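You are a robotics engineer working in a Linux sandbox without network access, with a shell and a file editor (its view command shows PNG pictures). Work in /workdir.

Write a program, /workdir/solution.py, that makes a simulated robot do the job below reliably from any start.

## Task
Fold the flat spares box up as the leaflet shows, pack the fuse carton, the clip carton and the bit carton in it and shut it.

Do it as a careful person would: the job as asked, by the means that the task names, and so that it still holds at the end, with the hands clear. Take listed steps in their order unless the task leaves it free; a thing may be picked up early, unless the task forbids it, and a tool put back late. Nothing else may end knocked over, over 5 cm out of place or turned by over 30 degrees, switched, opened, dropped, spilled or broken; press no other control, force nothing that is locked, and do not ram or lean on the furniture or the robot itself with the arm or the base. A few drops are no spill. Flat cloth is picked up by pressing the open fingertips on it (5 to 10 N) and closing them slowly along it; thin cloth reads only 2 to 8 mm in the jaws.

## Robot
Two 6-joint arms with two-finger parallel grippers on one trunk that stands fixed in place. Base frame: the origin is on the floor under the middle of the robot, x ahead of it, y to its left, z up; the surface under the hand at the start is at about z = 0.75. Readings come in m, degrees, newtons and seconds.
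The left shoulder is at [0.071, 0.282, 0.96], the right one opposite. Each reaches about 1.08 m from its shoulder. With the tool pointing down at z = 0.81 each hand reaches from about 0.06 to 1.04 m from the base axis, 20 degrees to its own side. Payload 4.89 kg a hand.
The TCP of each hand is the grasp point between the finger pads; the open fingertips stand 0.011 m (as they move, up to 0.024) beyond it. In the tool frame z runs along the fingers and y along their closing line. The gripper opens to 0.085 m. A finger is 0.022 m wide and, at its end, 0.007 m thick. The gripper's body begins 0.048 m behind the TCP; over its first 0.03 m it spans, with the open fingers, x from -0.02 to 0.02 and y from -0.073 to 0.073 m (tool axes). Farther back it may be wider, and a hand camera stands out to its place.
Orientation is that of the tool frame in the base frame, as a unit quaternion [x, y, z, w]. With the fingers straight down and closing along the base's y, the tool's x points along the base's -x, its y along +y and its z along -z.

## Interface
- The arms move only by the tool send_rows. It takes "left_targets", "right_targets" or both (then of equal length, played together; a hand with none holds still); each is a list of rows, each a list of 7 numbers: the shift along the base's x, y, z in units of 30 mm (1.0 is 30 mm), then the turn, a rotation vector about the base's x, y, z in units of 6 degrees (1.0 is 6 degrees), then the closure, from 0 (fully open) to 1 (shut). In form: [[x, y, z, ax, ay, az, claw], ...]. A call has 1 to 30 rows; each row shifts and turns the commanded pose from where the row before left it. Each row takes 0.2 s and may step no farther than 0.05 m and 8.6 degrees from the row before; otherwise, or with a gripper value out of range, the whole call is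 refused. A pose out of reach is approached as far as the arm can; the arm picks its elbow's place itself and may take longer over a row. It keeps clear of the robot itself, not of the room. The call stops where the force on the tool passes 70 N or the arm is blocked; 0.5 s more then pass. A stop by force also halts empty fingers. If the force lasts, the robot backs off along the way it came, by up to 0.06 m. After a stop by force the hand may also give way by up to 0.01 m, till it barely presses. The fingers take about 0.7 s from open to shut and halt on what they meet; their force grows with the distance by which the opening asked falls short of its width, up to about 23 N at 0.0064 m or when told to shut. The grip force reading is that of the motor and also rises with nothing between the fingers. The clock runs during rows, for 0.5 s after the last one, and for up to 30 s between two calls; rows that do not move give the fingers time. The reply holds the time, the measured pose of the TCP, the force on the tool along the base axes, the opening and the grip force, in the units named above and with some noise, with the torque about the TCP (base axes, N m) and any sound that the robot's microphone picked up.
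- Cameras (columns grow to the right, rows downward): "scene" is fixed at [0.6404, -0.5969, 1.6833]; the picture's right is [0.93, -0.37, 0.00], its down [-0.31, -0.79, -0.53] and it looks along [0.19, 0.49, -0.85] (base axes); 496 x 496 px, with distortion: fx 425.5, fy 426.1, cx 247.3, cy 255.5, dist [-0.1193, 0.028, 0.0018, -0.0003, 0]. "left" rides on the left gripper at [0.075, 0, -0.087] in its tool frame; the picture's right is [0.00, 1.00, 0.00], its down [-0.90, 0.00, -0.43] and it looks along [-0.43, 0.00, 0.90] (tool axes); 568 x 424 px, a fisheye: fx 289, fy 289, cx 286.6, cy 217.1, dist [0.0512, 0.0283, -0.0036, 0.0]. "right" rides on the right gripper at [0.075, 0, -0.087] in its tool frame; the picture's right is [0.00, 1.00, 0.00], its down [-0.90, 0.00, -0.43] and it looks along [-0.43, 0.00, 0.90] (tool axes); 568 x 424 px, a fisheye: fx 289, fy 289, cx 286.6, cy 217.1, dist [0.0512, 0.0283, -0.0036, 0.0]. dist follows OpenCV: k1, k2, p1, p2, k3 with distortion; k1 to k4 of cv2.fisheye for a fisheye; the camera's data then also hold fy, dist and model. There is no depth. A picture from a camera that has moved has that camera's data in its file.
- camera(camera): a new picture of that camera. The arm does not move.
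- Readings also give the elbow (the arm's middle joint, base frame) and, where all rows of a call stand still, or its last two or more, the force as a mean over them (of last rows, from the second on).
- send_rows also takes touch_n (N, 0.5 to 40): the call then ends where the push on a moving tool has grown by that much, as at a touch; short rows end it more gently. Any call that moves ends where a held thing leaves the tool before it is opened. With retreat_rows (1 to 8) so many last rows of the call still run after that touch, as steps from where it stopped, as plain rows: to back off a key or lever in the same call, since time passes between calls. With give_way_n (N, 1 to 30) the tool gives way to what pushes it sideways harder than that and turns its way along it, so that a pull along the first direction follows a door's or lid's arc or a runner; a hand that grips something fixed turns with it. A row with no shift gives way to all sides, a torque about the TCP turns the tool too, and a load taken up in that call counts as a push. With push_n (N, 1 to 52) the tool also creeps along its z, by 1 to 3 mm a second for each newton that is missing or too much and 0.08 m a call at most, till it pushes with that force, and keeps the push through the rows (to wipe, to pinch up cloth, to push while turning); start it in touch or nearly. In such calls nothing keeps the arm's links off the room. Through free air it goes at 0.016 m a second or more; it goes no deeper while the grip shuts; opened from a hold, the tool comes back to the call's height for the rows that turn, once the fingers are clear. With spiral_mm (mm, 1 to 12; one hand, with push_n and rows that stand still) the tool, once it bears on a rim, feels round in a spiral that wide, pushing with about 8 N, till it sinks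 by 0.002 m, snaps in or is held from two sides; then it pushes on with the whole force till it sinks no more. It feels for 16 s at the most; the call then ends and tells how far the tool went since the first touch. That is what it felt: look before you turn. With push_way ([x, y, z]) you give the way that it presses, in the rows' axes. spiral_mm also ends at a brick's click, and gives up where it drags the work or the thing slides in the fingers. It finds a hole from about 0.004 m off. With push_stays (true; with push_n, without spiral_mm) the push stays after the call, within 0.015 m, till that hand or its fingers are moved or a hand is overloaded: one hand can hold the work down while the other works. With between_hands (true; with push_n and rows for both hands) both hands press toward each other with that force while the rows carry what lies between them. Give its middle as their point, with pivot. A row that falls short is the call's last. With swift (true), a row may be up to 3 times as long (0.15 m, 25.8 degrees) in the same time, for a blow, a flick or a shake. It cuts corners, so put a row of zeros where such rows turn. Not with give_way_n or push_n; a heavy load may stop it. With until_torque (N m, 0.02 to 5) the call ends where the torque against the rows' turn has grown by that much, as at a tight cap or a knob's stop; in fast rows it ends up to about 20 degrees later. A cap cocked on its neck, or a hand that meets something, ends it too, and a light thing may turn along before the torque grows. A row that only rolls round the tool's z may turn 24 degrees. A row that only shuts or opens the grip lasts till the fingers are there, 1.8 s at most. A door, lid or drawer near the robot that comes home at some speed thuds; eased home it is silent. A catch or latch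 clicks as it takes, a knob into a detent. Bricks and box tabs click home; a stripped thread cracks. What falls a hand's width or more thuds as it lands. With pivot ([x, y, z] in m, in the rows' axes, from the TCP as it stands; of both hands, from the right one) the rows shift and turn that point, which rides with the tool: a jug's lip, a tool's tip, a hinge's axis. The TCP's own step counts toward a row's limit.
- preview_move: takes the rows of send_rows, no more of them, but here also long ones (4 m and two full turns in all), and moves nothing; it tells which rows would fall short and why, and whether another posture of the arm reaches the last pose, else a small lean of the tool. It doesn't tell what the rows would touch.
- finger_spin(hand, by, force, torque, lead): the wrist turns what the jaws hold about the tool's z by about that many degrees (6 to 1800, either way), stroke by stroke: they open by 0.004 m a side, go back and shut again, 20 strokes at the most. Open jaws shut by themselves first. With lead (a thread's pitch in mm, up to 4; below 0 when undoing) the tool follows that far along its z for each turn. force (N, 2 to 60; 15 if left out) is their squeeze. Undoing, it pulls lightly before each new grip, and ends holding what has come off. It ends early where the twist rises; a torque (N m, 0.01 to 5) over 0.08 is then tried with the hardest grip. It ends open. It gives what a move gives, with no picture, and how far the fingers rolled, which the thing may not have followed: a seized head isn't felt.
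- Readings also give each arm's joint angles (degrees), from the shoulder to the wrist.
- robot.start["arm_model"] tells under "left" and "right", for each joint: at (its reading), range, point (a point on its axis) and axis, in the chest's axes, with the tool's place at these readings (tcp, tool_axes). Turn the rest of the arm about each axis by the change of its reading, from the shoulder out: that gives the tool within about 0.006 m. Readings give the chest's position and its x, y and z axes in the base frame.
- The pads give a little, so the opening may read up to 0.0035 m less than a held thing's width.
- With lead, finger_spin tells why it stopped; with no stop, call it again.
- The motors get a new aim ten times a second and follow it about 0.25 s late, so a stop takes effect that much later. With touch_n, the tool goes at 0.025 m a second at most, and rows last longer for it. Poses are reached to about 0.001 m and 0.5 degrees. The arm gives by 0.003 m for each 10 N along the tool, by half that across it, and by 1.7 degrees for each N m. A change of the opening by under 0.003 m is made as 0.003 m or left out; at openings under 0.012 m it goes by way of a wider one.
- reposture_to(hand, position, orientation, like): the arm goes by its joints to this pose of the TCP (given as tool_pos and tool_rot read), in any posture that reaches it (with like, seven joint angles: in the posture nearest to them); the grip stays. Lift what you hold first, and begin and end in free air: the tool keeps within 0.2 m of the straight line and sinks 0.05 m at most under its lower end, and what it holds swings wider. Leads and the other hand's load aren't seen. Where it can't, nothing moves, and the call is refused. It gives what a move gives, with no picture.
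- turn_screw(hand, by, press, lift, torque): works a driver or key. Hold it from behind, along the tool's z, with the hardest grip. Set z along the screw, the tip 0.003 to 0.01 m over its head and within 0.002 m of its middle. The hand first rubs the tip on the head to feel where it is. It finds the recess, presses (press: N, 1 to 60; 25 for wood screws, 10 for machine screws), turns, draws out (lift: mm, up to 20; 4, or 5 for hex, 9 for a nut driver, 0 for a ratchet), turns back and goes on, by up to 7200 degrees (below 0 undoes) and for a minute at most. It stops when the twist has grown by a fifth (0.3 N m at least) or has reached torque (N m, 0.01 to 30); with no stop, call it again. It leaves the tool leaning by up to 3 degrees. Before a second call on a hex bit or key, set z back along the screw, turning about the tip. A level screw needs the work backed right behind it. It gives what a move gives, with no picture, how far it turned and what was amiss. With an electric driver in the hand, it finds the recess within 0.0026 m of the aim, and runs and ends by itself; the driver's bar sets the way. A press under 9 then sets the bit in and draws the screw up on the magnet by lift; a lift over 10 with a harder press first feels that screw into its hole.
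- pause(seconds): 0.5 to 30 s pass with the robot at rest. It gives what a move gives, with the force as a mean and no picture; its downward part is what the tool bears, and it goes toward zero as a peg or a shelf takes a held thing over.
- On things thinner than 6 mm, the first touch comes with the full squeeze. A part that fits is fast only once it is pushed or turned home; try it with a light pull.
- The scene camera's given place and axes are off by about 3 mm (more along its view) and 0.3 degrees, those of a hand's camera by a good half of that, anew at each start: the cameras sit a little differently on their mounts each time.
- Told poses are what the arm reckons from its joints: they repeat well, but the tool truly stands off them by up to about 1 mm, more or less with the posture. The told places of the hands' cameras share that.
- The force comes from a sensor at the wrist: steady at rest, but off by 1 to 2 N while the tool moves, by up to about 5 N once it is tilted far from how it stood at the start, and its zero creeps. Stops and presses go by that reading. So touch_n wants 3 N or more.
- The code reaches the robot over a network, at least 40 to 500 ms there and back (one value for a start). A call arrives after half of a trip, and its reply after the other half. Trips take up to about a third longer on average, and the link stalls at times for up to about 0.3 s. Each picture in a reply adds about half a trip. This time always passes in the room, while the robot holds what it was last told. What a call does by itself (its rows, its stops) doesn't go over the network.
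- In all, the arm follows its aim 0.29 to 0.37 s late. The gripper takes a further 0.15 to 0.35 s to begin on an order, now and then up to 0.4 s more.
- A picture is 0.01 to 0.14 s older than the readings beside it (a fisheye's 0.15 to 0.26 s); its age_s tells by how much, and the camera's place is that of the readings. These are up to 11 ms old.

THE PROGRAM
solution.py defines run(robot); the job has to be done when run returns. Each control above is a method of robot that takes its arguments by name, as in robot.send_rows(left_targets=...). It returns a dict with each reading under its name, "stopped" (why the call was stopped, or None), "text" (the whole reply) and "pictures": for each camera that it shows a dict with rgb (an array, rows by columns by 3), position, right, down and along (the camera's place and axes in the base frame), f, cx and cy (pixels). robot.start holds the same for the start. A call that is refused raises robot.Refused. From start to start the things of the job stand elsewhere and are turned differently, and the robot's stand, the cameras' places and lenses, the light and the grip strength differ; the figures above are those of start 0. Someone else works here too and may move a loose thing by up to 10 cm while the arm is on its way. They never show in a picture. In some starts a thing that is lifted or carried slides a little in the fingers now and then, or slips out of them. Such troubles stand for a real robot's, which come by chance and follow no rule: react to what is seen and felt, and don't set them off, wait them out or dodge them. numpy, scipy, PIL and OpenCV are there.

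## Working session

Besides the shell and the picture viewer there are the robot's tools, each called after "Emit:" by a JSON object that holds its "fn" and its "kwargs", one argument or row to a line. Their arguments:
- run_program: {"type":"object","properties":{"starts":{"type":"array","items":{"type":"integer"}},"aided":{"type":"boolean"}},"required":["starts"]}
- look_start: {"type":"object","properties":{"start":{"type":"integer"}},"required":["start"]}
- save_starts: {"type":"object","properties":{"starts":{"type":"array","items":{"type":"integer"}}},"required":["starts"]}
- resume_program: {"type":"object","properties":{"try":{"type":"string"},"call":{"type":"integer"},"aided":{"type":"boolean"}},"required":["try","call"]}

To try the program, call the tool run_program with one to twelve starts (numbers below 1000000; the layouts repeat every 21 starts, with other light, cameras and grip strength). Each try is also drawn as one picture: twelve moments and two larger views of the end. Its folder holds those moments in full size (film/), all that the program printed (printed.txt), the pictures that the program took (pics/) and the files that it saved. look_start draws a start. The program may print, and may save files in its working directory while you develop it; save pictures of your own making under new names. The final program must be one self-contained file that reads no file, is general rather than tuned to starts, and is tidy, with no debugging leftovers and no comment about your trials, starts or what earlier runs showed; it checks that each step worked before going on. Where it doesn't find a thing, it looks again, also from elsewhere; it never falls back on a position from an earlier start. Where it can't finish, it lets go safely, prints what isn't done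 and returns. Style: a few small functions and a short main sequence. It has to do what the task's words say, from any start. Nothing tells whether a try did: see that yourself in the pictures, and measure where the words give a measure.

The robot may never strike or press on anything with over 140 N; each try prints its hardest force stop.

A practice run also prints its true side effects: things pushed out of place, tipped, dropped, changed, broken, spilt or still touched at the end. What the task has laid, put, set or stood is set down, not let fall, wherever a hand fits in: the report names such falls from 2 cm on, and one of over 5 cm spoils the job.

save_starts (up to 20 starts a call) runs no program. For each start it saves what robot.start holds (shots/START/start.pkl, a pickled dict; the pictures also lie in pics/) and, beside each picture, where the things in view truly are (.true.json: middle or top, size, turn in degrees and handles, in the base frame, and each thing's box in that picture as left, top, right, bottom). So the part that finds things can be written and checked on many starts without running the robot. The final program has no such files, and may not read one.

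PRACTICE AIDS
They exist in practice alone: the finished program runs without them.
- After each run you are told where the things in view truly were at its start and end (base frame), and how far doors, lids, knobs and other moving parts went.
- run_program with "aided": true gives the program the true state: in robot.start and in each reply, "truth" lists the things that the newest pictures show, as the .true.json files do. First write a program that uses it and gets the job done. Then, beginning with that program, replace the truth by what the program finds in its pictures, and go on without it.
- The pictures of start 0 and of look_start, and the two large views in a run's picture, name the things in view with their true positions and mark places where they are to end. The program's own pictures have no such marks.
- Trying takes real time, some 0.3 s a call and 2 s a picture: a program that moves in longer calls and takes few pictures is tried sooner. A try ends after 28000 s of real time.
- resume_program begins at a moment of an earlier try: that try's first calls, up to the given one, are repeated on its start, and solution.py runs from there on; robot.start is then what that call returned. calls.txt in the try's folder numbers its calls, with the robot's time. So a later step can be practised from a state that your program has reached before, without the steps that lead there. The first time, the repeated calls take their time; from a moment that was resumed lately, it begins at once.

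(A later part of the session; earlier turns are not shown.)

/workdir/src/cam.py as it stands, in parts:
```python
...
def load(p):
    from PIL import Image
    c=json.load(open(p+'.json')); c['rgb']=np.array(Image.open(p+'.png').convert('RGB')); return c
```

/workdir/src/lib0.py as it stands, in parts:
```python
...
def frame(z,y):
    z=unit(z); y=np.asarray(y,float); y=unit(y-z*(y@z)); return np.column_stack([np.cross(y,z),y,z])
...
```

View /workdir/v/a.png

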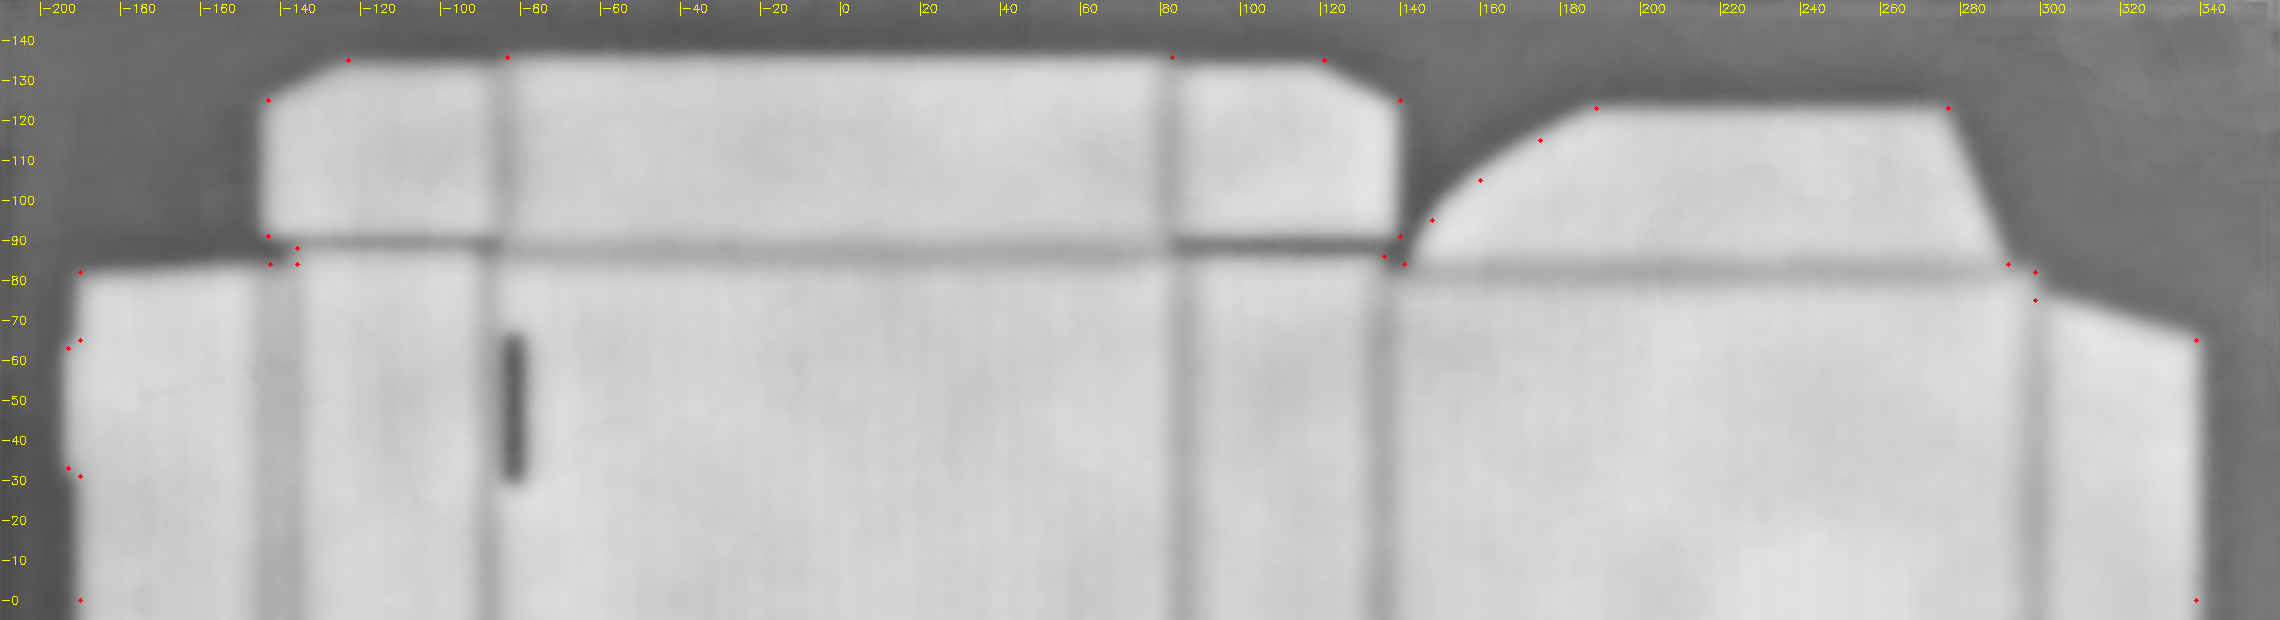

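```bash
cd /workdir && cat src/lib1.py && cat src/cam.py && cat src/rect.py && cat exp.py && ls runs
```

```text
import numpy as np, cv2, json, pickle
from scipy.spatial.transform import Rotation as Rot
np.set_printoptions(precision=1,suppress=True,linewidth=200)
HANDS=('left','right')
def unit(v):
    v=np.asarray(v,float); return v/np.linalg.norm(v)
def rot(axis,deg):
    return Rot.from_rotvec(unit(axis)*np.radians(deg)).as_matrix()
X,Y,Z=np.eye(3)
DOWN=np.diag([-1.,1,-1])
def tipz(gap):
    return 11+np.sqrt(57.5**2-(37-(85.4-gap)/2)**2)-44
def tool(spin=0,lean=0,toward=0):
    """fingers down, spun about z, the wrist leant by lean toward the azimuth"""
    a=np.radians(toward)
    return rot([-np.sin(a),np.cos(a),0],lean)@rot(Z,spin)@DOWN
class Rig:
    """poses in mm; work frame (o,F) ; pose=(tcp,R,gap) in base frame"""
    def __init__(s,robot):
        s.r=robot; s.last=robot.start; s.cmd={}; s.T={}; s.n=0
        s.o=np.array([0,0,750.]); s.F=np.eye(3)
        for h in HANDS: s.cmd[h]=s.meas(h)
        s.note(robot.start)
    def meas(s,h):
        return (np.array(s.last[h+'_tool_pos'])*1000,Rot.from_quat(s.last[h+'_tool_rot']).as_matrix(),s.last[h+'_finger_gap']*1000)
    def note(s,r):
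        s.fresh=set()
        for t in r.get('truth') or []:
            n=t['name'].replace('flat spares box','').strip() or 'box'; s.T[n]=t; s.fresh.add(n)
    def setframe(s,x,y,yaw):
        s.o=np.array([x,y,750.]); s.F=rot(Z,yaw)
    def trueframe(s):
        b=s.T['box']; s.setframe(b['centre'][0]*1000,b['centre'][1]*1000,b['yaw'])
    def pose(s,p,R,gap=0,pt=(0,0)):
        R=s.F@R
        return (s.o+s.F@np.asarray(p,float)-R@[pt[0],pt[1],tipz(gap)],R,gap)
    def tip(s,h,pt=(0,0),cmd=False):
        p,R,g=s.cmd[h] if cmd else s.meas(h)
        return s.F.T@(p+R@[pt[0],pt[1],tipz(g)]-s.o)
    def shifted(s,h,d,gap=None):
        p,R,g=s.cmd[h]; return (p+s.F@np.asarray(d,float),R,g if gap is None else gap)
    def force(s,h): return s.F.T@np.array(s.last[h+'_ft_force'])
    def move(s,left=None,right=None,step=40,turn=8,wait=0,**kw):
        W={h:(w if isinstance(w,list) else [w]) for h,w in (('left',left),('right',right)) if w is not None}
        N=max(len(w) for w in W.values()); rows={h:[] for h in W}; after={h:[] for h in W}
        cur=dict(s.cmd)
        for i in range(N):
            D={}
            for h,w in W.items():
                t=w[min(i,len(w)-1)]
                D[h]=(t[0]-cur[h][0],Rot.from_matrix(t[1]@cur[h][1].T).as_rotvec(degrees=True),t)
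            n=max(max(1,int(np.ceil(max(np.linalg.norm(d)/step,np.linalg.norm(w)/turn)-1e-6))) for d,w,_ in D.values())
            for h,(d,w,t) in D.items():
                for k in range(1,n+1):
                    gap=cur[h][2]+(t[2]-cur[h][2])*k/n
                    rows[h].append([float(x) for x in (*(d/n/30),*(w/n/6),np.clip(1-gap/85,0,1))])
                    after[h].append((cur[h][0]+d*k/n,Rot.from_rotvec(w*k/n,degrees=True).as_matrix()@cur[h][1],gap))
                cur[h]=t
        for h in W:
            rows[h]+=[[0.]*6+[rows[h][-1][6]]]*wait; after[h]+=[after[h][-1]]*wait
        L=len(rows[h])
        for i in range(0,L,30):
            s.last=s.r.send_rows(**{h+'_targets':rows[h][i:i+30] for h in W},**kw); s.n+=1; s.note(s.last)
            for h in W: s.cmd[h]=after[h][min(i+29,L-1)]
            ex=[l for l in s.last['text'].split('\n') if not any(l.startswith(a) for a in ('time_s','left_','right_','chest','left joints allow','right joints allow'))]
            if ex: print('   !',' | '.join(ex)[:300])
            if s.last['stopped'] or 'push_n' in kw or 'give_way_n' in kw:
                for h in W: s.cmd[h]=(*s.meas(h)[:2],s.cmd[h][2])
                if s.last['stopped']: break
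        return s.last['stopped']
    def shot(s,cam):
        r=s.r.camera(camera=cam); s.n+=1; s.note(r); return r['pictures'][cam]
    AB={'left side':'L','right side':'R','left front ear':'lf','right front ear':'rf','left back ear':'lb','right back ear':'rb','front wall':'F','wall top':'T','inner wall':'I','back wall':'B','lid':'lid','left lid wing':'lw','right lid wing':'rw','lid flap':'fl'}
    def log(s,tag,hands=HANDS):
        o=f'{s.n:3d} {tag:10s}'
        for h in hands: o+=f' {h[0]}{s.tip(h)} f{s.force(h)}'
        if 'box' in s.fresh:
            b=s.T['box']; q=s.F.T@(np.array(b['centre'])*1000-s.o)
            o+=' box(%.0f,%.0f,%.0f,y%.0f,t%.0f)'%(*q,b['yaw'],b['tilt'])
        o+=' '+' '.join(f"{a}={s.T[n]['now']:.0f}" for n,a in s.AB.items() if n in s.fresh and abs(s.T[n]['now'])>0.5)
        print(o)
import numpy as np, cv2, json, pickle
def rays(c, px):
    px=np.asarray(px,float).reshape(-1,1,2)
    K=np.array([[c['f'],0,c['cx']],[0,c['fy'],c['cy']],[0,0,1]])
    d=np.array(c['dist'],float)
    u=(cv2.fisheye.undistortPoints(px,K,d) if c['model']=='fisheye' else cv2.undistortPoints(px,K,d)).reshape(-1,2)
    return u[:,:1]*np.array(c['right'])+u[:,1:]*np.array(c['down'])+np.array(c['along'])
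def onz(c,px,z):
    r=rays(c,px); p=np.array(c['position'])
    return p+r*((z-p[2])/r[:,2:])
def proj(c,P):
    P=np.asarray(P,float); sh=P.shape[:-1]
    q=(P.reshape(-1,3)-np.array(c['position']))@np.array([c['right'],c['down'],c['along']]).T
    d=c['dist']
    if c['model']=='fisheye':
        r=np.hypot(q[:,0],q[:,1])+1e-12; t=np.arctan2(r,q[:,2]); t2=t*t
        s=t*(1+t2*(d[0]+t2*(d[1]+t2*(d[2]+t2*d[3]))))/r
        x,y=q[:,0]*s,q[:,1]*s
    else:
        a,b=q[:,0]/q[:,2],q[:,1]/q[:,2]; r2=a*a+b*b
        k=1+r2*(d[0]+r2*(d[1]+r2*d[4]))
        x=a*k+2*d[2]*a*b+d[3]*(r2+2*a*a); y=b*k+d[2]*(r2+2*b*b)+2*d[3]*a*b
    return np.stack([c['f']*x+c['cx'],c['fy']*y+c['cy']],-1).reshape(*sh,2)
def load(p):
    from PIL import Image
    c=json.load(open(p+'.json')); c['rgb']=np.array(Image.open(p+'.png').convert('RGB')); return c
import sys; sys.path.insert(0,'/workdir/src')
from cam import *
from PIL import Image
def plane_view(c,o,u,v,ur,vr,res):
    us=np.arange(ur[0],ur[1],res); vs=np.arange(vr[1],vr[0],-res)
    P=np.array(o)+us[None,:,None]*np.array(u)+vs[:,None,None]*np.array(v)
    px=proj(c,P).astype(np.float32)
    return cv2.remap(c['rgb'],px[...,0],px[...,1],cv2.INTER_CUBIC)
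def run(robot):
    g=Rig(robot); g.shot('scene'); g.trueframe()
    pt=(0,7.5)
    if (tool(90,45,180)@Y)[2]<0: pt=(0,-7.5)
    g.cmd['left']=(*g.cmd['left'][:2],0); g.cmd['right']=(*g.cmd['right'][:2],0)
    def at(a,r=36):
        R=tool(90,45 if a<120 else 45-(a-120)*0.5,180)
        a=np.radians(a); return g.pose([-86.5-r*np.cos(a)-1.4*np.sin(a),-64,1.4+r*np.sin(a)-1.4*np.cos(a)],R,0,pt)
    def fold(*A,wait=2):
        g.move(left=[at(a) for a in A],wait=wait); g.log(f'fold {A[-1]}',['left'])
    for T in (2,5,10,20,30,30):
        fold(90,110,130,144); g.last=robot.pause(seconds=T); g.note(g.last); g.log(f'held {T}',['left']); fold(125,100,75,55)
    g.last=robot.pause(seconds=30); g.note(g.last); g.log('later')
002_start0
003_start2
004_start2
005_start12
005_start2
005_start4
006_start2
007_start2
008_start12
008_start2
008_start4
009_start2
010_start2
```

View /workdir/start0/pics/000_scene.png

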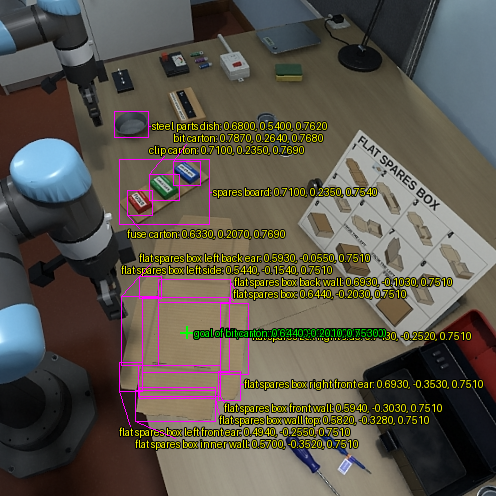

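```bash
cd /workdir && python3 -c "
import json
t=json.load(open('shots/2/pics/000_scene.true.json'))
for x in (t if isinstance(t,list) else t.get('things',t)): print(x)
"; ls shots/2 shots/2/pics; ls v; ls runs/010_start2; tail -30 runs/010_start2/printed.txt
```

```text
{'name': 'flat spares box', 'centre': [0.739, -0.137, 0.751], 'size': [0.173, 0.173, 0.003], 'yaw': -1.0, 'tilt': 0, 'foot_top_z': [0.75, 0.753], 'box': [191, 229, 250, 268]}
{'name': 'fuse carton', 'centre': [0.627, 0.305, 0.769], 'size': [0.06, 0.044, 0.02], 'yaw': -98.0, 'tilt': 0, 'foot_top_z': [0.759, 0.779], 'box': [280, 337, 302, 364]}
{'name': 'flat spares box inside', 'top': [0.739, -0.135, 0.753], 'size': [0.146, 0.136], 'yaw': -1.0}
{'name': 'clip carton', 'centre': [0.709, 0.298, 0.769], 'size': [0.075, 0.046, 0.021], 'yaw': -94.0, 'tilt': 0, 'foot_top_z': [0.759, 0.78], 'box': [245, 337, 269, 370]}
{'name': 'bit carton', 'centre': [0.79, 0.292, 0.768], 'size': [0.07, 0.04, 0.019], 'yaw': -90.0, 'tilt': 0, 'foot_top_z': [0.759, 0.778], 'box': [211, 342, 233, 374]}
{'name': 'flat spares box left side', 'centre': [0.628, -0.134, 0.751], 'moves': 'turns', 'axis': [0.02, 1.0, 0.0], 'pivot': [0.653, -0.135, 0.751], 'now': 0.0, 'shut_open': [90.0, 0.0], 'box': [242, 228, 266, 261]}
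{'name': 'flat spares box left front ear', 'centre': [0.626, -0.247, 0.751], 'handles': [[0.635, -0.27, 0.751]], 'moves': 'turns', 'axis': [-1.0, 0.02, 0.0], 'pivot': [0.626, -0.217, 0.751], 'now': -0.0, 'shut_open': [90.0, 0.0], 'box': [240, 219, 255, 229]}
{'name': 'flat spares box left back ear', 'centre': [0.631, -0.024, 0.751], 'handles': [[0.641, -0.003, 0.751]], 'moves': 'turns', 'axis': [1.0, -0.02, 0.0], 'pivot': [0.629, -0.051, 0.751], 'now': 0.0, 'shut_open': [90.0, 0.0], 'box': [251, 258, 268, 273]}
{'name': 'spares board', 'centre': [0.709, 0.298, 0.754], 'size': [0.1, 0.25, 0.009], 'yaw': -94.0, 'tilt': 0, 'foot_top_z': [0.75, 0.759], 'box': [203, 334, 313, 381]}
{'name': 'flat spares box front wall', 'centre': [0.737, -0.248, 0.751], 'moves': 'turns', 'axis': [-1.0, 0.02, 0.0], 'pivot': [0.737, -0.223, 0.751], 'now': -0.0, 'shut_open': [90.0, 0.0], 'box': [190, 220, 242, 233]}
{'name': 'flat spares box wall top', 'centre': [0.736, -0.276, 0.751], 'moves': 'turns', 'axis': [-1.0, 0.02, 0.0], 'pivot': [0.736, -0.272, 0.751], 'now': -0.0, 'shut_open': [90.0, 0.0], 'box': [191, 219, 238, 225]}
{'name': 'flat spares box back wall', 'centre': [0.742, -0.026, 0.751], 'moves': 'turns', 'axis': [1.0, -0.02, 0.0], 'pivot': [0.741, -0.05, 0.751], 'now': -0.0, 'shut_open': [90.0, 0.0], 'box': [195, 261, 253, 280]}
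{'name': 'flat spares box inner wall', 'centre': [0.735, -0.303, 0.751], 'handles': [[0.735, -0.319, 0.751]], 'moves': 'turns', 'axis': [-1.0, 0.02, 0.0], 'pivot': [0.736, -0.279, 0.751], 'now': -0.0, 'shut_open': [90.0, 0.0], 'box': [191, 212, 238, 224]}
{'name': 'flat spares box left lid wing', 'centre': [0.643, 0.086, 0.751], 'handles': [[0.629, 0.097, 0.751]], 'moves': 'turns', 'axis': [0.02, 1.0, 0.0], 'pivot': [0.662, 0.082, 0.751], 'now': 0.0, 'shut_open': [90.0, 0.0], 'box': [252, 273, 276, 311]}
{'name': 'flat spares box lid flap', 'centre': [0.746, 0.182, 0.751], 'handles': [[0.747, 0.195, 0.751]], 'moves': 'turns', 'axis': [1.0, -0.02, 0.0], 'pivot': [0.746, 0.162, 0.751], 'now': 0.0, 'shut_open': [90.0, 0.0], 'box': [203, 313, 261, 333]}
{'name': 'steel parts dish', 'centre': [0.68, 0.64, 0.762], 'size': [0.105, 0.102, 0.024], 'yaw': -90.0, 'tilt': 0, 'foot_top_z': [0.75, 0.774], 'box': [282, 474, 347, 527]}
shots/2:
pics
start.pkl

shots/2/pics:
000_left.json
000_left.png
000_left.true.json
000_right.json
000_right.png
000_right.true.json
000_scene.json
000_scene.png
000_scene.true.json
a.png
b.png
m0.png
m1.png
templ.npy
calls.txt
film
film.png
pics
printed.txt
solution.py
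  2 fold 144   l[-66.  -64.1  21.8] f[-6.6  2.2  5.6] box(0,0,1,y-31,t0) L=137 lf=-5
  2 held 2     l[-65.9 -64.2  21.7] f[-6.2  1.8  5.5] box(0,0,1,y-31,t0) L=137 lf=-6
  3 fold 55    l[-113.2  -64.5   25.1] f[1.5 0.9 2.2] box(0,0,1,y-31,t0) L=79 lf=-1
  4 fold 144   l[-66.  -64.6  21.5] f[-5.4  0.3  5.7] box(0,0,1,y-31,t0) L=137 lf=-6
  4 held 5     l[-66.  -64.6  21.6] f[-4.9  0.2  5.8] box(0,0,1,y-31,t0) L=137 lf=-6
  5 fold 55    l[-113.   -64.3   24.9] f[1.5 1.  2.4] box(0,0,1,y-31,t0) L=82 lf=-1
  6 fold 144   l[-65.8 -64.3  21.7] f[-6.4  2.2  6.2] box(0,0,1,y-31,t0) L=137 lf=-6
  6 held 10    l[-65.5 -64.5  21.8] f[-5.4  1.6  5.8] box(0,0,1,y-30,t0) L=138 lf=-6
  7 fold 55    l[-112.9  -64.5   25. ] f[1.7 0.7 2. ] box(0,0,1,y-30,t0) L=82 lf=-1
  8 fold 144   l[-66.  -64.6  21.6] f[-5.7  1.4  5.3] box(0,0,1,y-30,t0) L=137 lf=-5
  8 held 20    l[-65.7 -64.6  21.6] f[-4.7  1.   5.5] box(1,1,1,y-30,t0) L=137 lf=-6
  9 fold 55    l[-113.1  -64.    24.7] f[1.4 1.2 2. ] box(1,1,1,y-30,t0) L=82 lf=-1
 10 fold 144   l[-65.5 -64.4  21.6] f[-5.9  2.4  5.2] box(1,1,1,y-30,t0) L=137 lf=-5
 10 held 30    l[-65.  -64.6  21.7] f[-4.5  1.4  5.5] box(1,1,1,y-30,t0) L=137 lf=-5
 11 fold 55    l[-113.4  -64.7   25.2] f[1.3 1.2 2.4] box(1,1,1,y-30,t0) L=82 lf=-1
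 12 fold 144   l[-65.7 -64.6  21. ] f[-6.7  1.2  5.5] box(1,1,1,y-30,t0) L=137 lf=-5
 12 held 30    l[-65.2 -64.8  21.1] f[-5.4  0.8  5.8] box(1,1,1,y-30,t0) L=138 lf=-6
 13 fold 55    l[-112.9  -64.8   24.5] f[1.2 0.9 2.2] box(1,1,1,y-30,t0) L=82 lf=-1
 13 later      l[-112.9  -64.8   24.6] f[1.3 0.9 2. ] r[ 18.  -18.8   2.7] f[ 3.8 -0.4 24.6] box(0,0,1,y-30,t0) L=82 lf=-1
```

```bash
cd /workdir && python3 -c "
import json,glob
for s in range(20):
    T={}
    for f in glob.glob(f'shots/{s}/pics/*.true.json'):
        t=json.load(open(f))
        for x in (t if isinstance(t,list) else t.get('things',t)): T[x['name']]=x
    o=f'{s:2d} '
    for n,x in T.items():
        if n.startswith('flat spares box ') or 'carton' in n: continue
        c=x.get('centre') or x.get('top')
        o+=f\"| {n[:14]} ({c[0]:.2f},{c[1]:.2f},{x.get('yaw',0):.0f}) \"
    print(o)
"
```

```text
 0 | flat spares bo (0.64,-0.20,-26) | spares board (0.71,0.23,-70) | steel parts di (0.68,0.54,-90) 
 1 | flat spares bo (0.71,-0.22,-8) | spares board (0.77,0.22,-96) 
 2 | flat spares bo (0.74,-0.14,-1) | spares board (0.71,0.30,-94) | steel parts di (0.68,0.64,-90) 
 3 | flat spares bo (0.79,-0.04,145) | spares board (0.72,0.28,-109) | steel parts di (0.73,0.59,-90) | screw practice (0.92,0.60,-90) 
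 4 | flat spares bo (0.73,-0.23,-8) | spares board (0.75,0.23,81) 
 5 | flat spares bo (0.84,-0.28,16) | spares board (0.75,0.23,176) | steel parts di (0.78,0.54,-90) 
 6 | flat spares bo (0.76,-0.19,27) 
 7 | flat spares bo (0.81,-0.27,-10) | spares board (0.82,0.19,-79) | steel parts di (0.78,0.54,-90) 
 8 | flat spares bo (0.73,-0.19,-8) | spares board (0.66,0.26,-106) | steel parts di (0.68,0.59,-90) 
 9 | flat spares bo (0.78,-0.04,-150) | spares board (0.78,0.28,64) | steel parts di (0.78,0.59,-90) 
10 | flat spares bo (0.68,-0.28,9) | spares board (0.72,0.17,-119) 
11 | flat spares bo (0.78,-0.18,-11) | spares board (0.86,0.27,-62) | steel parts di (0.83,0.59,-90) 
12 | flat spares bo (0.71,-0.25,3) | spares board (0.76,0.18,-107) 
13 | flat spares bo (0.70,-0.07,-19) | spares board (0.76,0.33,98) 
14 | flat spares bo (0.73,-0.24,19) | big cross-head (0.80,-0.62,-72) | spares board (0.69,0.15,-99) 
15 | flat spares bo (0.84,-0.13,25) | spares board (0.80,0.31,105) 
16 | flat spares bo (0.68,-0.07,-42) | spares board (0.72,0.33,66) | steel parts di (0.68,0.64,-90) 
17 | flat spares bo (0.67,-0.17,-71) | spares board (0.71,0.26,-58) 
18 | flat spares bo (0.84,-0.05,156) | spares board (0.78,0.33,-73) 
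19 | flat spares bo (0.77,-0.05,143) | spares board (0.75,0.24,-119) 
```

```bash
cd /workdir && python3 -c "
import pickle,numpy as np
s=pickle.load(open('shots/2/start.pkl','rb'))
for h in ('left','right'):
    m=s['arm_model'][h]
    print(h, m if not isinstance(m,dict) else {k:v for k,v in m.items()})
print(s['text'][:1500])
"; cat runs/010_start2/calls.txt | head -20
```

```text
left {'at': [-11.52, 0.28, 0.0, 110.07, 110.35, 89.99, -11.55], 'range': [[-170.0, 170.0], [-95.0, 112.0], [0.0, 0.0], [2.0, 164.0], [-66.0, 273.0], [-170.0, 170.0], [-175.0, 175.0]], 'point': [[0.06, 0.42, 0.0], [0.0876, 0.2848, 0.0], [0.0876, 0.2848, 0.0], [0.0634, 0.4136, 0.425], [0.4236, 0.487, 0.2887], [0.4489, 0.3625, 0.2887], [0.5469, 0.3825, 0.1887]], 'axis': [[0.0, 0.0, -1.0], [-0.1997, 0.9799, 0.0], [0.0, 0.0, 0.0], [-0.1997, 0.9799, 0.0], [0.1997, -0.9799, 0.0], [0.9799, 0.1997, 0.0], [0.0, 0.0001, 1.0]], 'slides': [False, False, False, False, False, False, False], 'tcp': [0.5469, 0.3825, 0.0466], 'tool_axes': [[-1.0, 0.0006, 0.0], [0.0006, 1.0, -0.0001], [0.0, -0.0001, -1.0]]}
right {'at': [14.74, 8.44, 0.0, 101.8, 110.22, 90.01, 14.75], 'range': [[-170.0, 170.0], [-95.0, 112.0], [0.0, 0.0], [2.0, 164.0], [-66.0, 273.0], [-170.0, 170.0], [-175.0, 175.0]], 'point': [[0.06, -0.42, 0.0], [0.0249, -0.2865, 0.0], [0.0249, -0.2865, 0.0], [0.1185, -0.3974, 0.4204], [0.4742, -0.3038, 0.2848], [0.4419, -0.181, 0.2848], [0.5386, -0.1556, 0.1848]], 'axis': [[0.0, 0.0, 1.0], [-0.2544, 0.9671, 0.0], [0.0, 0.0, 0.0], [-0.2544, 0.9671, 0.0], [0.2544, -0.9671, 0.0], [-0.9671, -0.2544, 0.0003], [-0.0002, -0.0002, -1.0]], 'slides': [False, False, False, False, False, False, False], 'tcp': [0.5386, -0.1556, 0.0427], 'tool_axes': [[-1.0, 0.0003, 0.0002], [0.0003, 1.0, -0.0002], [-0.0002, -0.0002,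 -1.0]]}
time_s: 0.0
left_tool_pos: [0.5469, 0.3824, 1.0066]
left_tool_rot: [0.0, 1.0, 0.0, 0.0]
left_ft_force: [0.0, 0.0, 0.0]
left_torque: [0.0, 0.0, 0.0]
left_finger_gap: 0.0851
left_gripper_force: 0.1
left_joint angles: [-11.5, 0.3, 0.0, 110.1, 110.3, 90.0, -11.6]
left_elbow: [0.0641, 0.4139, 1.385]
right_tool_pos: [0.5384, -0.1556, 1.003]
right_tool_rot: [0.0, 1.0, 0.0, 0.0]
right_ft_force: [0.0, 0.0, 0.0]
right_torque: [0.0, 0.0, 0.0]
right_finger_gap: 0.0851
right_gripper_force: 0.1
right_joint angles: [14.7, 8.4, 0.0, 101.8, 110.2, 90.0, 14.8]
right_elbow: [0.118, -0.3971, 1.38]
chest position: [-0.0, 0.0001, 0.9598]
chest axes: [[1.0, -0.0002, 0.0], [0.0002, 1.0, 0.0], [0.0, 0.0, 1.0]]
1 1.6 s send_rows
2 4.7 s send_rows
3 6.4 s send_rows
4 10.2 s send_rows
5 11.6 s send_rows
6 14.3 s send_rows
7 15.9 s send_rows
8 19.1 s send_rows
9 20.6 s send_rows
10 23.0 s send_rows
11 24.6 s send_rows
12 27.6 s send_rows
13 29.0 s send_rows
14 29.2 s camera
15 32.5 s send_rows
16 34.5 s send_rows
17 36.3 s send_rows
18 37.9 s send_rows
19 39.5 s send_rows
20 41.1 s send_rows
```

```bash
cd /workdir && cat > src/rig.py <<'EOF'
import cv2
import numpy as np
from scipy.spatial.transform import Rotation

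# Lengths are in mm and angles in degrees; heights count from the table top.
TABLE = 750.0
HANDS = ("left", "right")
SIDE = {"left": 1, "right": -1}
OTHER = {"left": "right", "right": "left"}
DOWN = Rotation.from_quat([0, 1, 0, 0])


class Failed(Exception):
    """A step did not work and cannot be made good."""


def way(angle):
    return np.array([np.cos(np.radians(angle)), np.sin(np.radians(angle))])


def turned(xy, angle):
    c, s = way(angle)
    return np.asarray(xy, float) @ np.array([[c, s], [-s, c]])


def wrap(angle):
    return (angle + 180) % 360 - 180


def to_base(frame, points):
    """Points of a frame (x, y, heading) that lies on the table, in the robot's axes."""
    points = np.array(points, float)
    points[..., :2] = turned(points[..., :2], frame[2]) + frame[:2]
    return points


def to_frame(frame, points):
    points = np.array(points, float)
    points[..., :2] = turned(points[..., :2] - frame[:2], -frame[2])
    return points


# A pose is [x, y, z of the middle of the fingertips, lean of the wrist toward x and y, spin, gap].
def attitude(p):
    lean = Rotation.from_rotvec([-p[4], p[3], 0], degrees=True)
    return lean * Rotation.from_euler("z", p[5], degrees=True) * DOWN


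def tip_reach(gap):
    """How far the fingertips stand beyond the TCP."""
    return np.sqrt(57.5 ** 2 - (gap / 2 - 5.7) ** 2) - 33


def tcp(p):
    return p[:3] - attitude(p).apply([0, 0, tip_reach(p[6])])


def pose(frame, point, spin=0, lean=(0, 0), gap=0, off=0):
    """The pose that puts the fingertip spot `off` along the closing line at a point of the frame."""
    p = np.array([*to_base(frame, point), *turned(lean, frame[2]), spin + frame[2], gap], float)
    p[:3] -= attitude(p).apply([0, off, 0])
    return p


def changed(p, z=None, gap=None, by=(0, 0, 0)):
    p = p.copy()
    p[:3] += by
    p[2] = p[2] if z is None else z
    p[6] = p[6] if gap is None else gap
    return p


class Rig:
    """Both arms, led through lists of poses."""

    def __init__(self, robot):
        self.robot = robot
        self.reply = robot.start
        self.heard = ""
        self.aim = {h: np.zeros(7) for h in HANDS}
        self.aim = {h: self.at(h) for h in HANDS}

    def at(self, hand):
        turn = Rotation.from_quat(self.reply[hand + "_tool_rot"])
        gap = 1000 * self.reply[hand + "_finger_gap"]
        along = turn.apply([0, 0, 1])
        tip = 1000 * np.array(self.reply[hand + "_tool_pos"]) + along * tip_reach(gap) - [0, 0, TABLE]
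        lean = -along[:2] / (np.hypot(*along[:2]) + 1e-9) * np.degrees(np.arccos(np.clip(-along[2], -1, 1)))
        p = np.array([*tip, *lean, self.aim[hand][5], gap])
        p[5] += (attitude(p).inv() * turn).as_rotvec(degrees=True) @ [0, 0, -1]
        return p

    def force(self, hand):
        return np.array(self.reply[hand + "_ft_force"])

    def move(self, step=40, turn=8, wait=0, touch=None, **paths):
        """Lead the hands through their poses together; tells why they stopped, if they did."""
        paths = {h: np.atleast_2d(p) for h, p in paths.items()}
        track = {h: [self.aim[h]] for h in paths}
        for i in range(max(map(len, paths.values()))):
            legs = {h: (track[h][-1], p[min(i, len(p) - 1)]) for h, p in paths.items()}
            n = max(max(np.linalg.norm(tcp(b) - tcp(a)) / step, np.linalg.norm((b - a)[3:6]) / turn, 1)
                    for a, b in legs.values())
            for h, (a, b) in legs.items():
                track[h] += list(np.linspace(a, b, int(np.ceil(n - 1e-6)) + 1)[1:])
        track = {h: t + t[-1:] * wait for h, t in track.items()}
        extra = {"touch_n": touch} if touch else {}
        for i in range(0, max(map(len, track.values())) - 1, 30):
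            part = {h: t[i:i + 31] for h, t in track.items()}
            rows = {h + "_targets": list(map(self.row, t, t[1:])) for h, t in part.items()}
            self.reply = self.robot.send_rows(**rows, **extra)
            self.heard += self.reply["text"]
            for h, t in part.items():
                self.aim[h] = changed(self.at(h), gap=t[-1][6]) if self.reply["stopped"] else t[-1]
            if self.reply["stopped"]:
                break
        return self.reply["stopped"]

    @staticmethod
    def row(a, b):
        turn = (attitude(b) * attitude(a).inv()).as_rotvec(degrees=True)
        return [float(v) for v in (*(tcp(b) - tcp(a)) / 30, *turn / 6, np.clip(1 - b[6] / 85, 0, 1))]

    def pause(self, seconds):
        self.reply = self.robot.pause(seconds=seconds)

    def picture(self, camera):
        return self.robot.camera(camera=camera)["pictures"][camera]

EOF
cat > src/dbg.py <<'EOF'

# ---------------------------------------------------------------- development aids
np.set_printoptions(precision=1,suppress=True,linewidth=200)
TRUTH={}; FRESH=set(); NCALL=[0]
AB={'left side':'L','right side':'R','left front ear':'lf','right front ear':'rf','left back ear':'lb','right back ear':'rb','front wall':'F','wall top':'T','inner wall':'I','back wall':'B','lid':'lid','left lid wing':'lw','right lid wing':'rw','lid flap':'fl'}
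def _note(r):
    FRESH.clear()
    for t in r.get('truth') or []:
        n=t['name'].replace('flat spares box','').strip() or 'box'; TRUTH[n]=t; FRESH.add(n)
class Spy:
    def __init__(s,robot): s._r=robot; s.start=robot.start; s.Refused=robot.Refused; _note(robot.start)
    def __getattr__(s,n):
        f=getattr(s._r,n)
        def call(**k):
            r=f(**k); NCALL[0]+=1; _note(r)
            if n!='camera':
                ex=[l for l in r['text'].split('\n') if l and not any(l.startswith(a) for a in ('time_s','left_','right_','chest','left joints allow','right joints allow'))]
                if ex: print(f'   !{NCALL[0]}',' | '.join(ex)[:260])
            return r
        return call
def true_frame():
    b=TRUTH['box']; return np.array([b['centre'][0]*1000,b['centre'][1]*1000,wrap(b['yaw']+90)])
def log(g,tag,fr=None,hands=HANDS):
    fr=np.zeros(3) if fr is None else fr
    o=f'{NCALL[0]:3d} {tag:9s}'
    for h in hands:
        p=g.at(h); f=g.force(h); f[:2]=turned(f[:2],-fr[2]); o+=f' {h[0]}{to_frame(fr,p[:3])}g{p[6]:.0f} f{f}'
    if 'box' in FRESH:
        b=TRUTH['box']; t=true_frame(); o+=' box(%.0f,%.0f,%.0f,h%.0f,t%.0f)'%(*to_frame(fr,t[:2]),b['centre'][2]*1000-751,wrap(t[2]-fr[2]),b['tilt'])
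    o+=' '+' '.join(f"{a}={TRUTH[n]['now']:.0f}" for n,a in AB.items() if n in FRESH and abs(TRUTH[n]['now'])>1.5)
    print(o)
EOF
cat > exp.py <<'EOF'
EDGES={(739,-137):500,(644,-203):500,(780,-180):650}
def press(g,hand,fr,point,lean,spin=0):
    p=pose(fr,(*point,0),spin,lean)
    g.move(**{hand:[changed(p,z=110),changed(p,z=12)]}); g.move(**{hand:changed(p,z=-10)},step=5)
def lift_off(g,hand,fr):
    g.move(**{hand:changed(g.aim[hand],z=110)})
def carry(g,fr,goal):
    s=1 if fr[2]>0 else -1
    front,back=('right','left') if s>0 else ('left','right')
    def cage(f,slack,z):
        return {front:pose(f,(-151.5-slack,-s*(95.5+slack),z),-90*s),back:pose(f,(148+slack*.6,s*(115+1.4*slack),z),-90*s)}
    g.move(**cage(fr,7,100)); g.move(**cage(fr,7,10)); g.move(**cage(fr,7,0),step=4); log(g,'down',fr)
    g.move(**cage(fr,0,0),step=3); log(g,'caged',fr)
    path=[cage(fr+(goal-fr)*t,0,0) for t in np.linspace(0,1,26)[1:]]
    g.move(**{h:[p[h] for p in path] for h in HANDS}); log(g,'carried',goal)
    g.move(**cage(goal,4,0),step=3); g.move(**cage(goal,4,110)); log(g,'free',goal)
def side(g,hand,fr):
    s=SIDE[hand]
    def at(a,r=35):
        lean=45 if a<110 else 45-(a-110)*.5
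        c,n=way(a)
        return pose(fr,(-62,s*(86.5+r*c+1.4*n),1.4+r*n-1.4*c),0,(0,s*lean),0,-7.5*s)
    out=pose(fr,(-62,s*160,-22),0,(0,s*45),0,-7.5*s)
    g.move(**{hand:[changed(out,z=110),out,changed(at(0),z=-22)]})
    g.move(**{hand:[at(a) for a in range(-10,141,10)]+[at(143)]},step=8); g.pause(4); log(g,'side',fr)
    g.move(**{hand:[at(a) for a in (130,115,100,85,70,55)]+[changed(at(55),z=110)]}); log(g,'side rest',fr)
def ear(g,hand,fr,e):
    s=SIDE[hand]
    def at(a,z=22,r=40):
        c,n=way(a); off=1.4+7.5*abs(n)+11*abs(c)
        return pose(fr,(e*(83.2+r*c+off*n),s*(87+off*c-r*n),z),-90*s)
    g.move(**{hand:[at(-22,110),at(-22)]})
    g.move(**{hand:[at(a) for a in range(-10,151,10)]},step=10); g.pause(3); log(g,'ear',fr)
    g.move(**{hand:[at(a) for a in (135,120,105,90,75,65)]+[at(65,110)]}); log(g,'ear rest',fr)
def park(g,hand,fr):
    return pose(fr,(0,SIDE[hand]*230,130))
def run(robot):
    g=Rig(Spy(robot)); g.picture('scene'); fr=true_frame()
    edge=min(EDGES.items(),key=lambda k:np.hypot(*(k[0]-fr[:2])))[1]
    g.move(**{h:changed(g.aim[h],gap=0) for h in HANDS},wait=3)
    carry(g,fr,np.array([edge+40,-80.,0]))
    g.move(**{h:park(g,h,np.array([edge+40,-80.,0])) for h in HANDS})
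    g.picture('scene'); fr=true_frame()
    press(g,'right',fr,(20,-20),(0,-20)); side(g,'left',fr)
    g.move(left=park(g,'left',fr)); lift_off(g,'right',fr); g.move(right=park(g,'right',fr))
    press(g,'left',fr,(5,25),(0,15)); side(g,'right',fr)
    ear(g,'right',fr,-1); ear(g,'right',fr,1)
    g.move(right=park(g,'right',fr)); lift_off(g,'left',fr); g.move(left=park(g,'left',fr))
    press(g,'right',fr,(5,-25),(0,-15))
    ear(g,'left',fr,1); ear(g,'left',fr,-1)
    g.move(left=park(g,'left',fr)); g.picture('scene'); log(g,'end',fr)
EOF
cat src/rig.py src/dbg.py exp.py > solution.py; python3 -c "
exec(open('solution.py').read())
print([tip_reach(g) for g in (0,20,45,85)])
p=pose(np.zeros(3),(0,0,0),0,(0,45),0,-7.5); print(p, attitude(p).as_matrix())
"
```

```text
[np.float64(24.216780755299403), np.float64(24.338991968816472), np.float64(21.990999263515846), np.float64(11.181557238286658)]
[ 0.   5.3 -5.3  0.  45.   0.   0. ] [[-1.   0.   0. ]
 [ 0.   0.7 -0.7]
 [-0.  -0.7 -0.7]]
```

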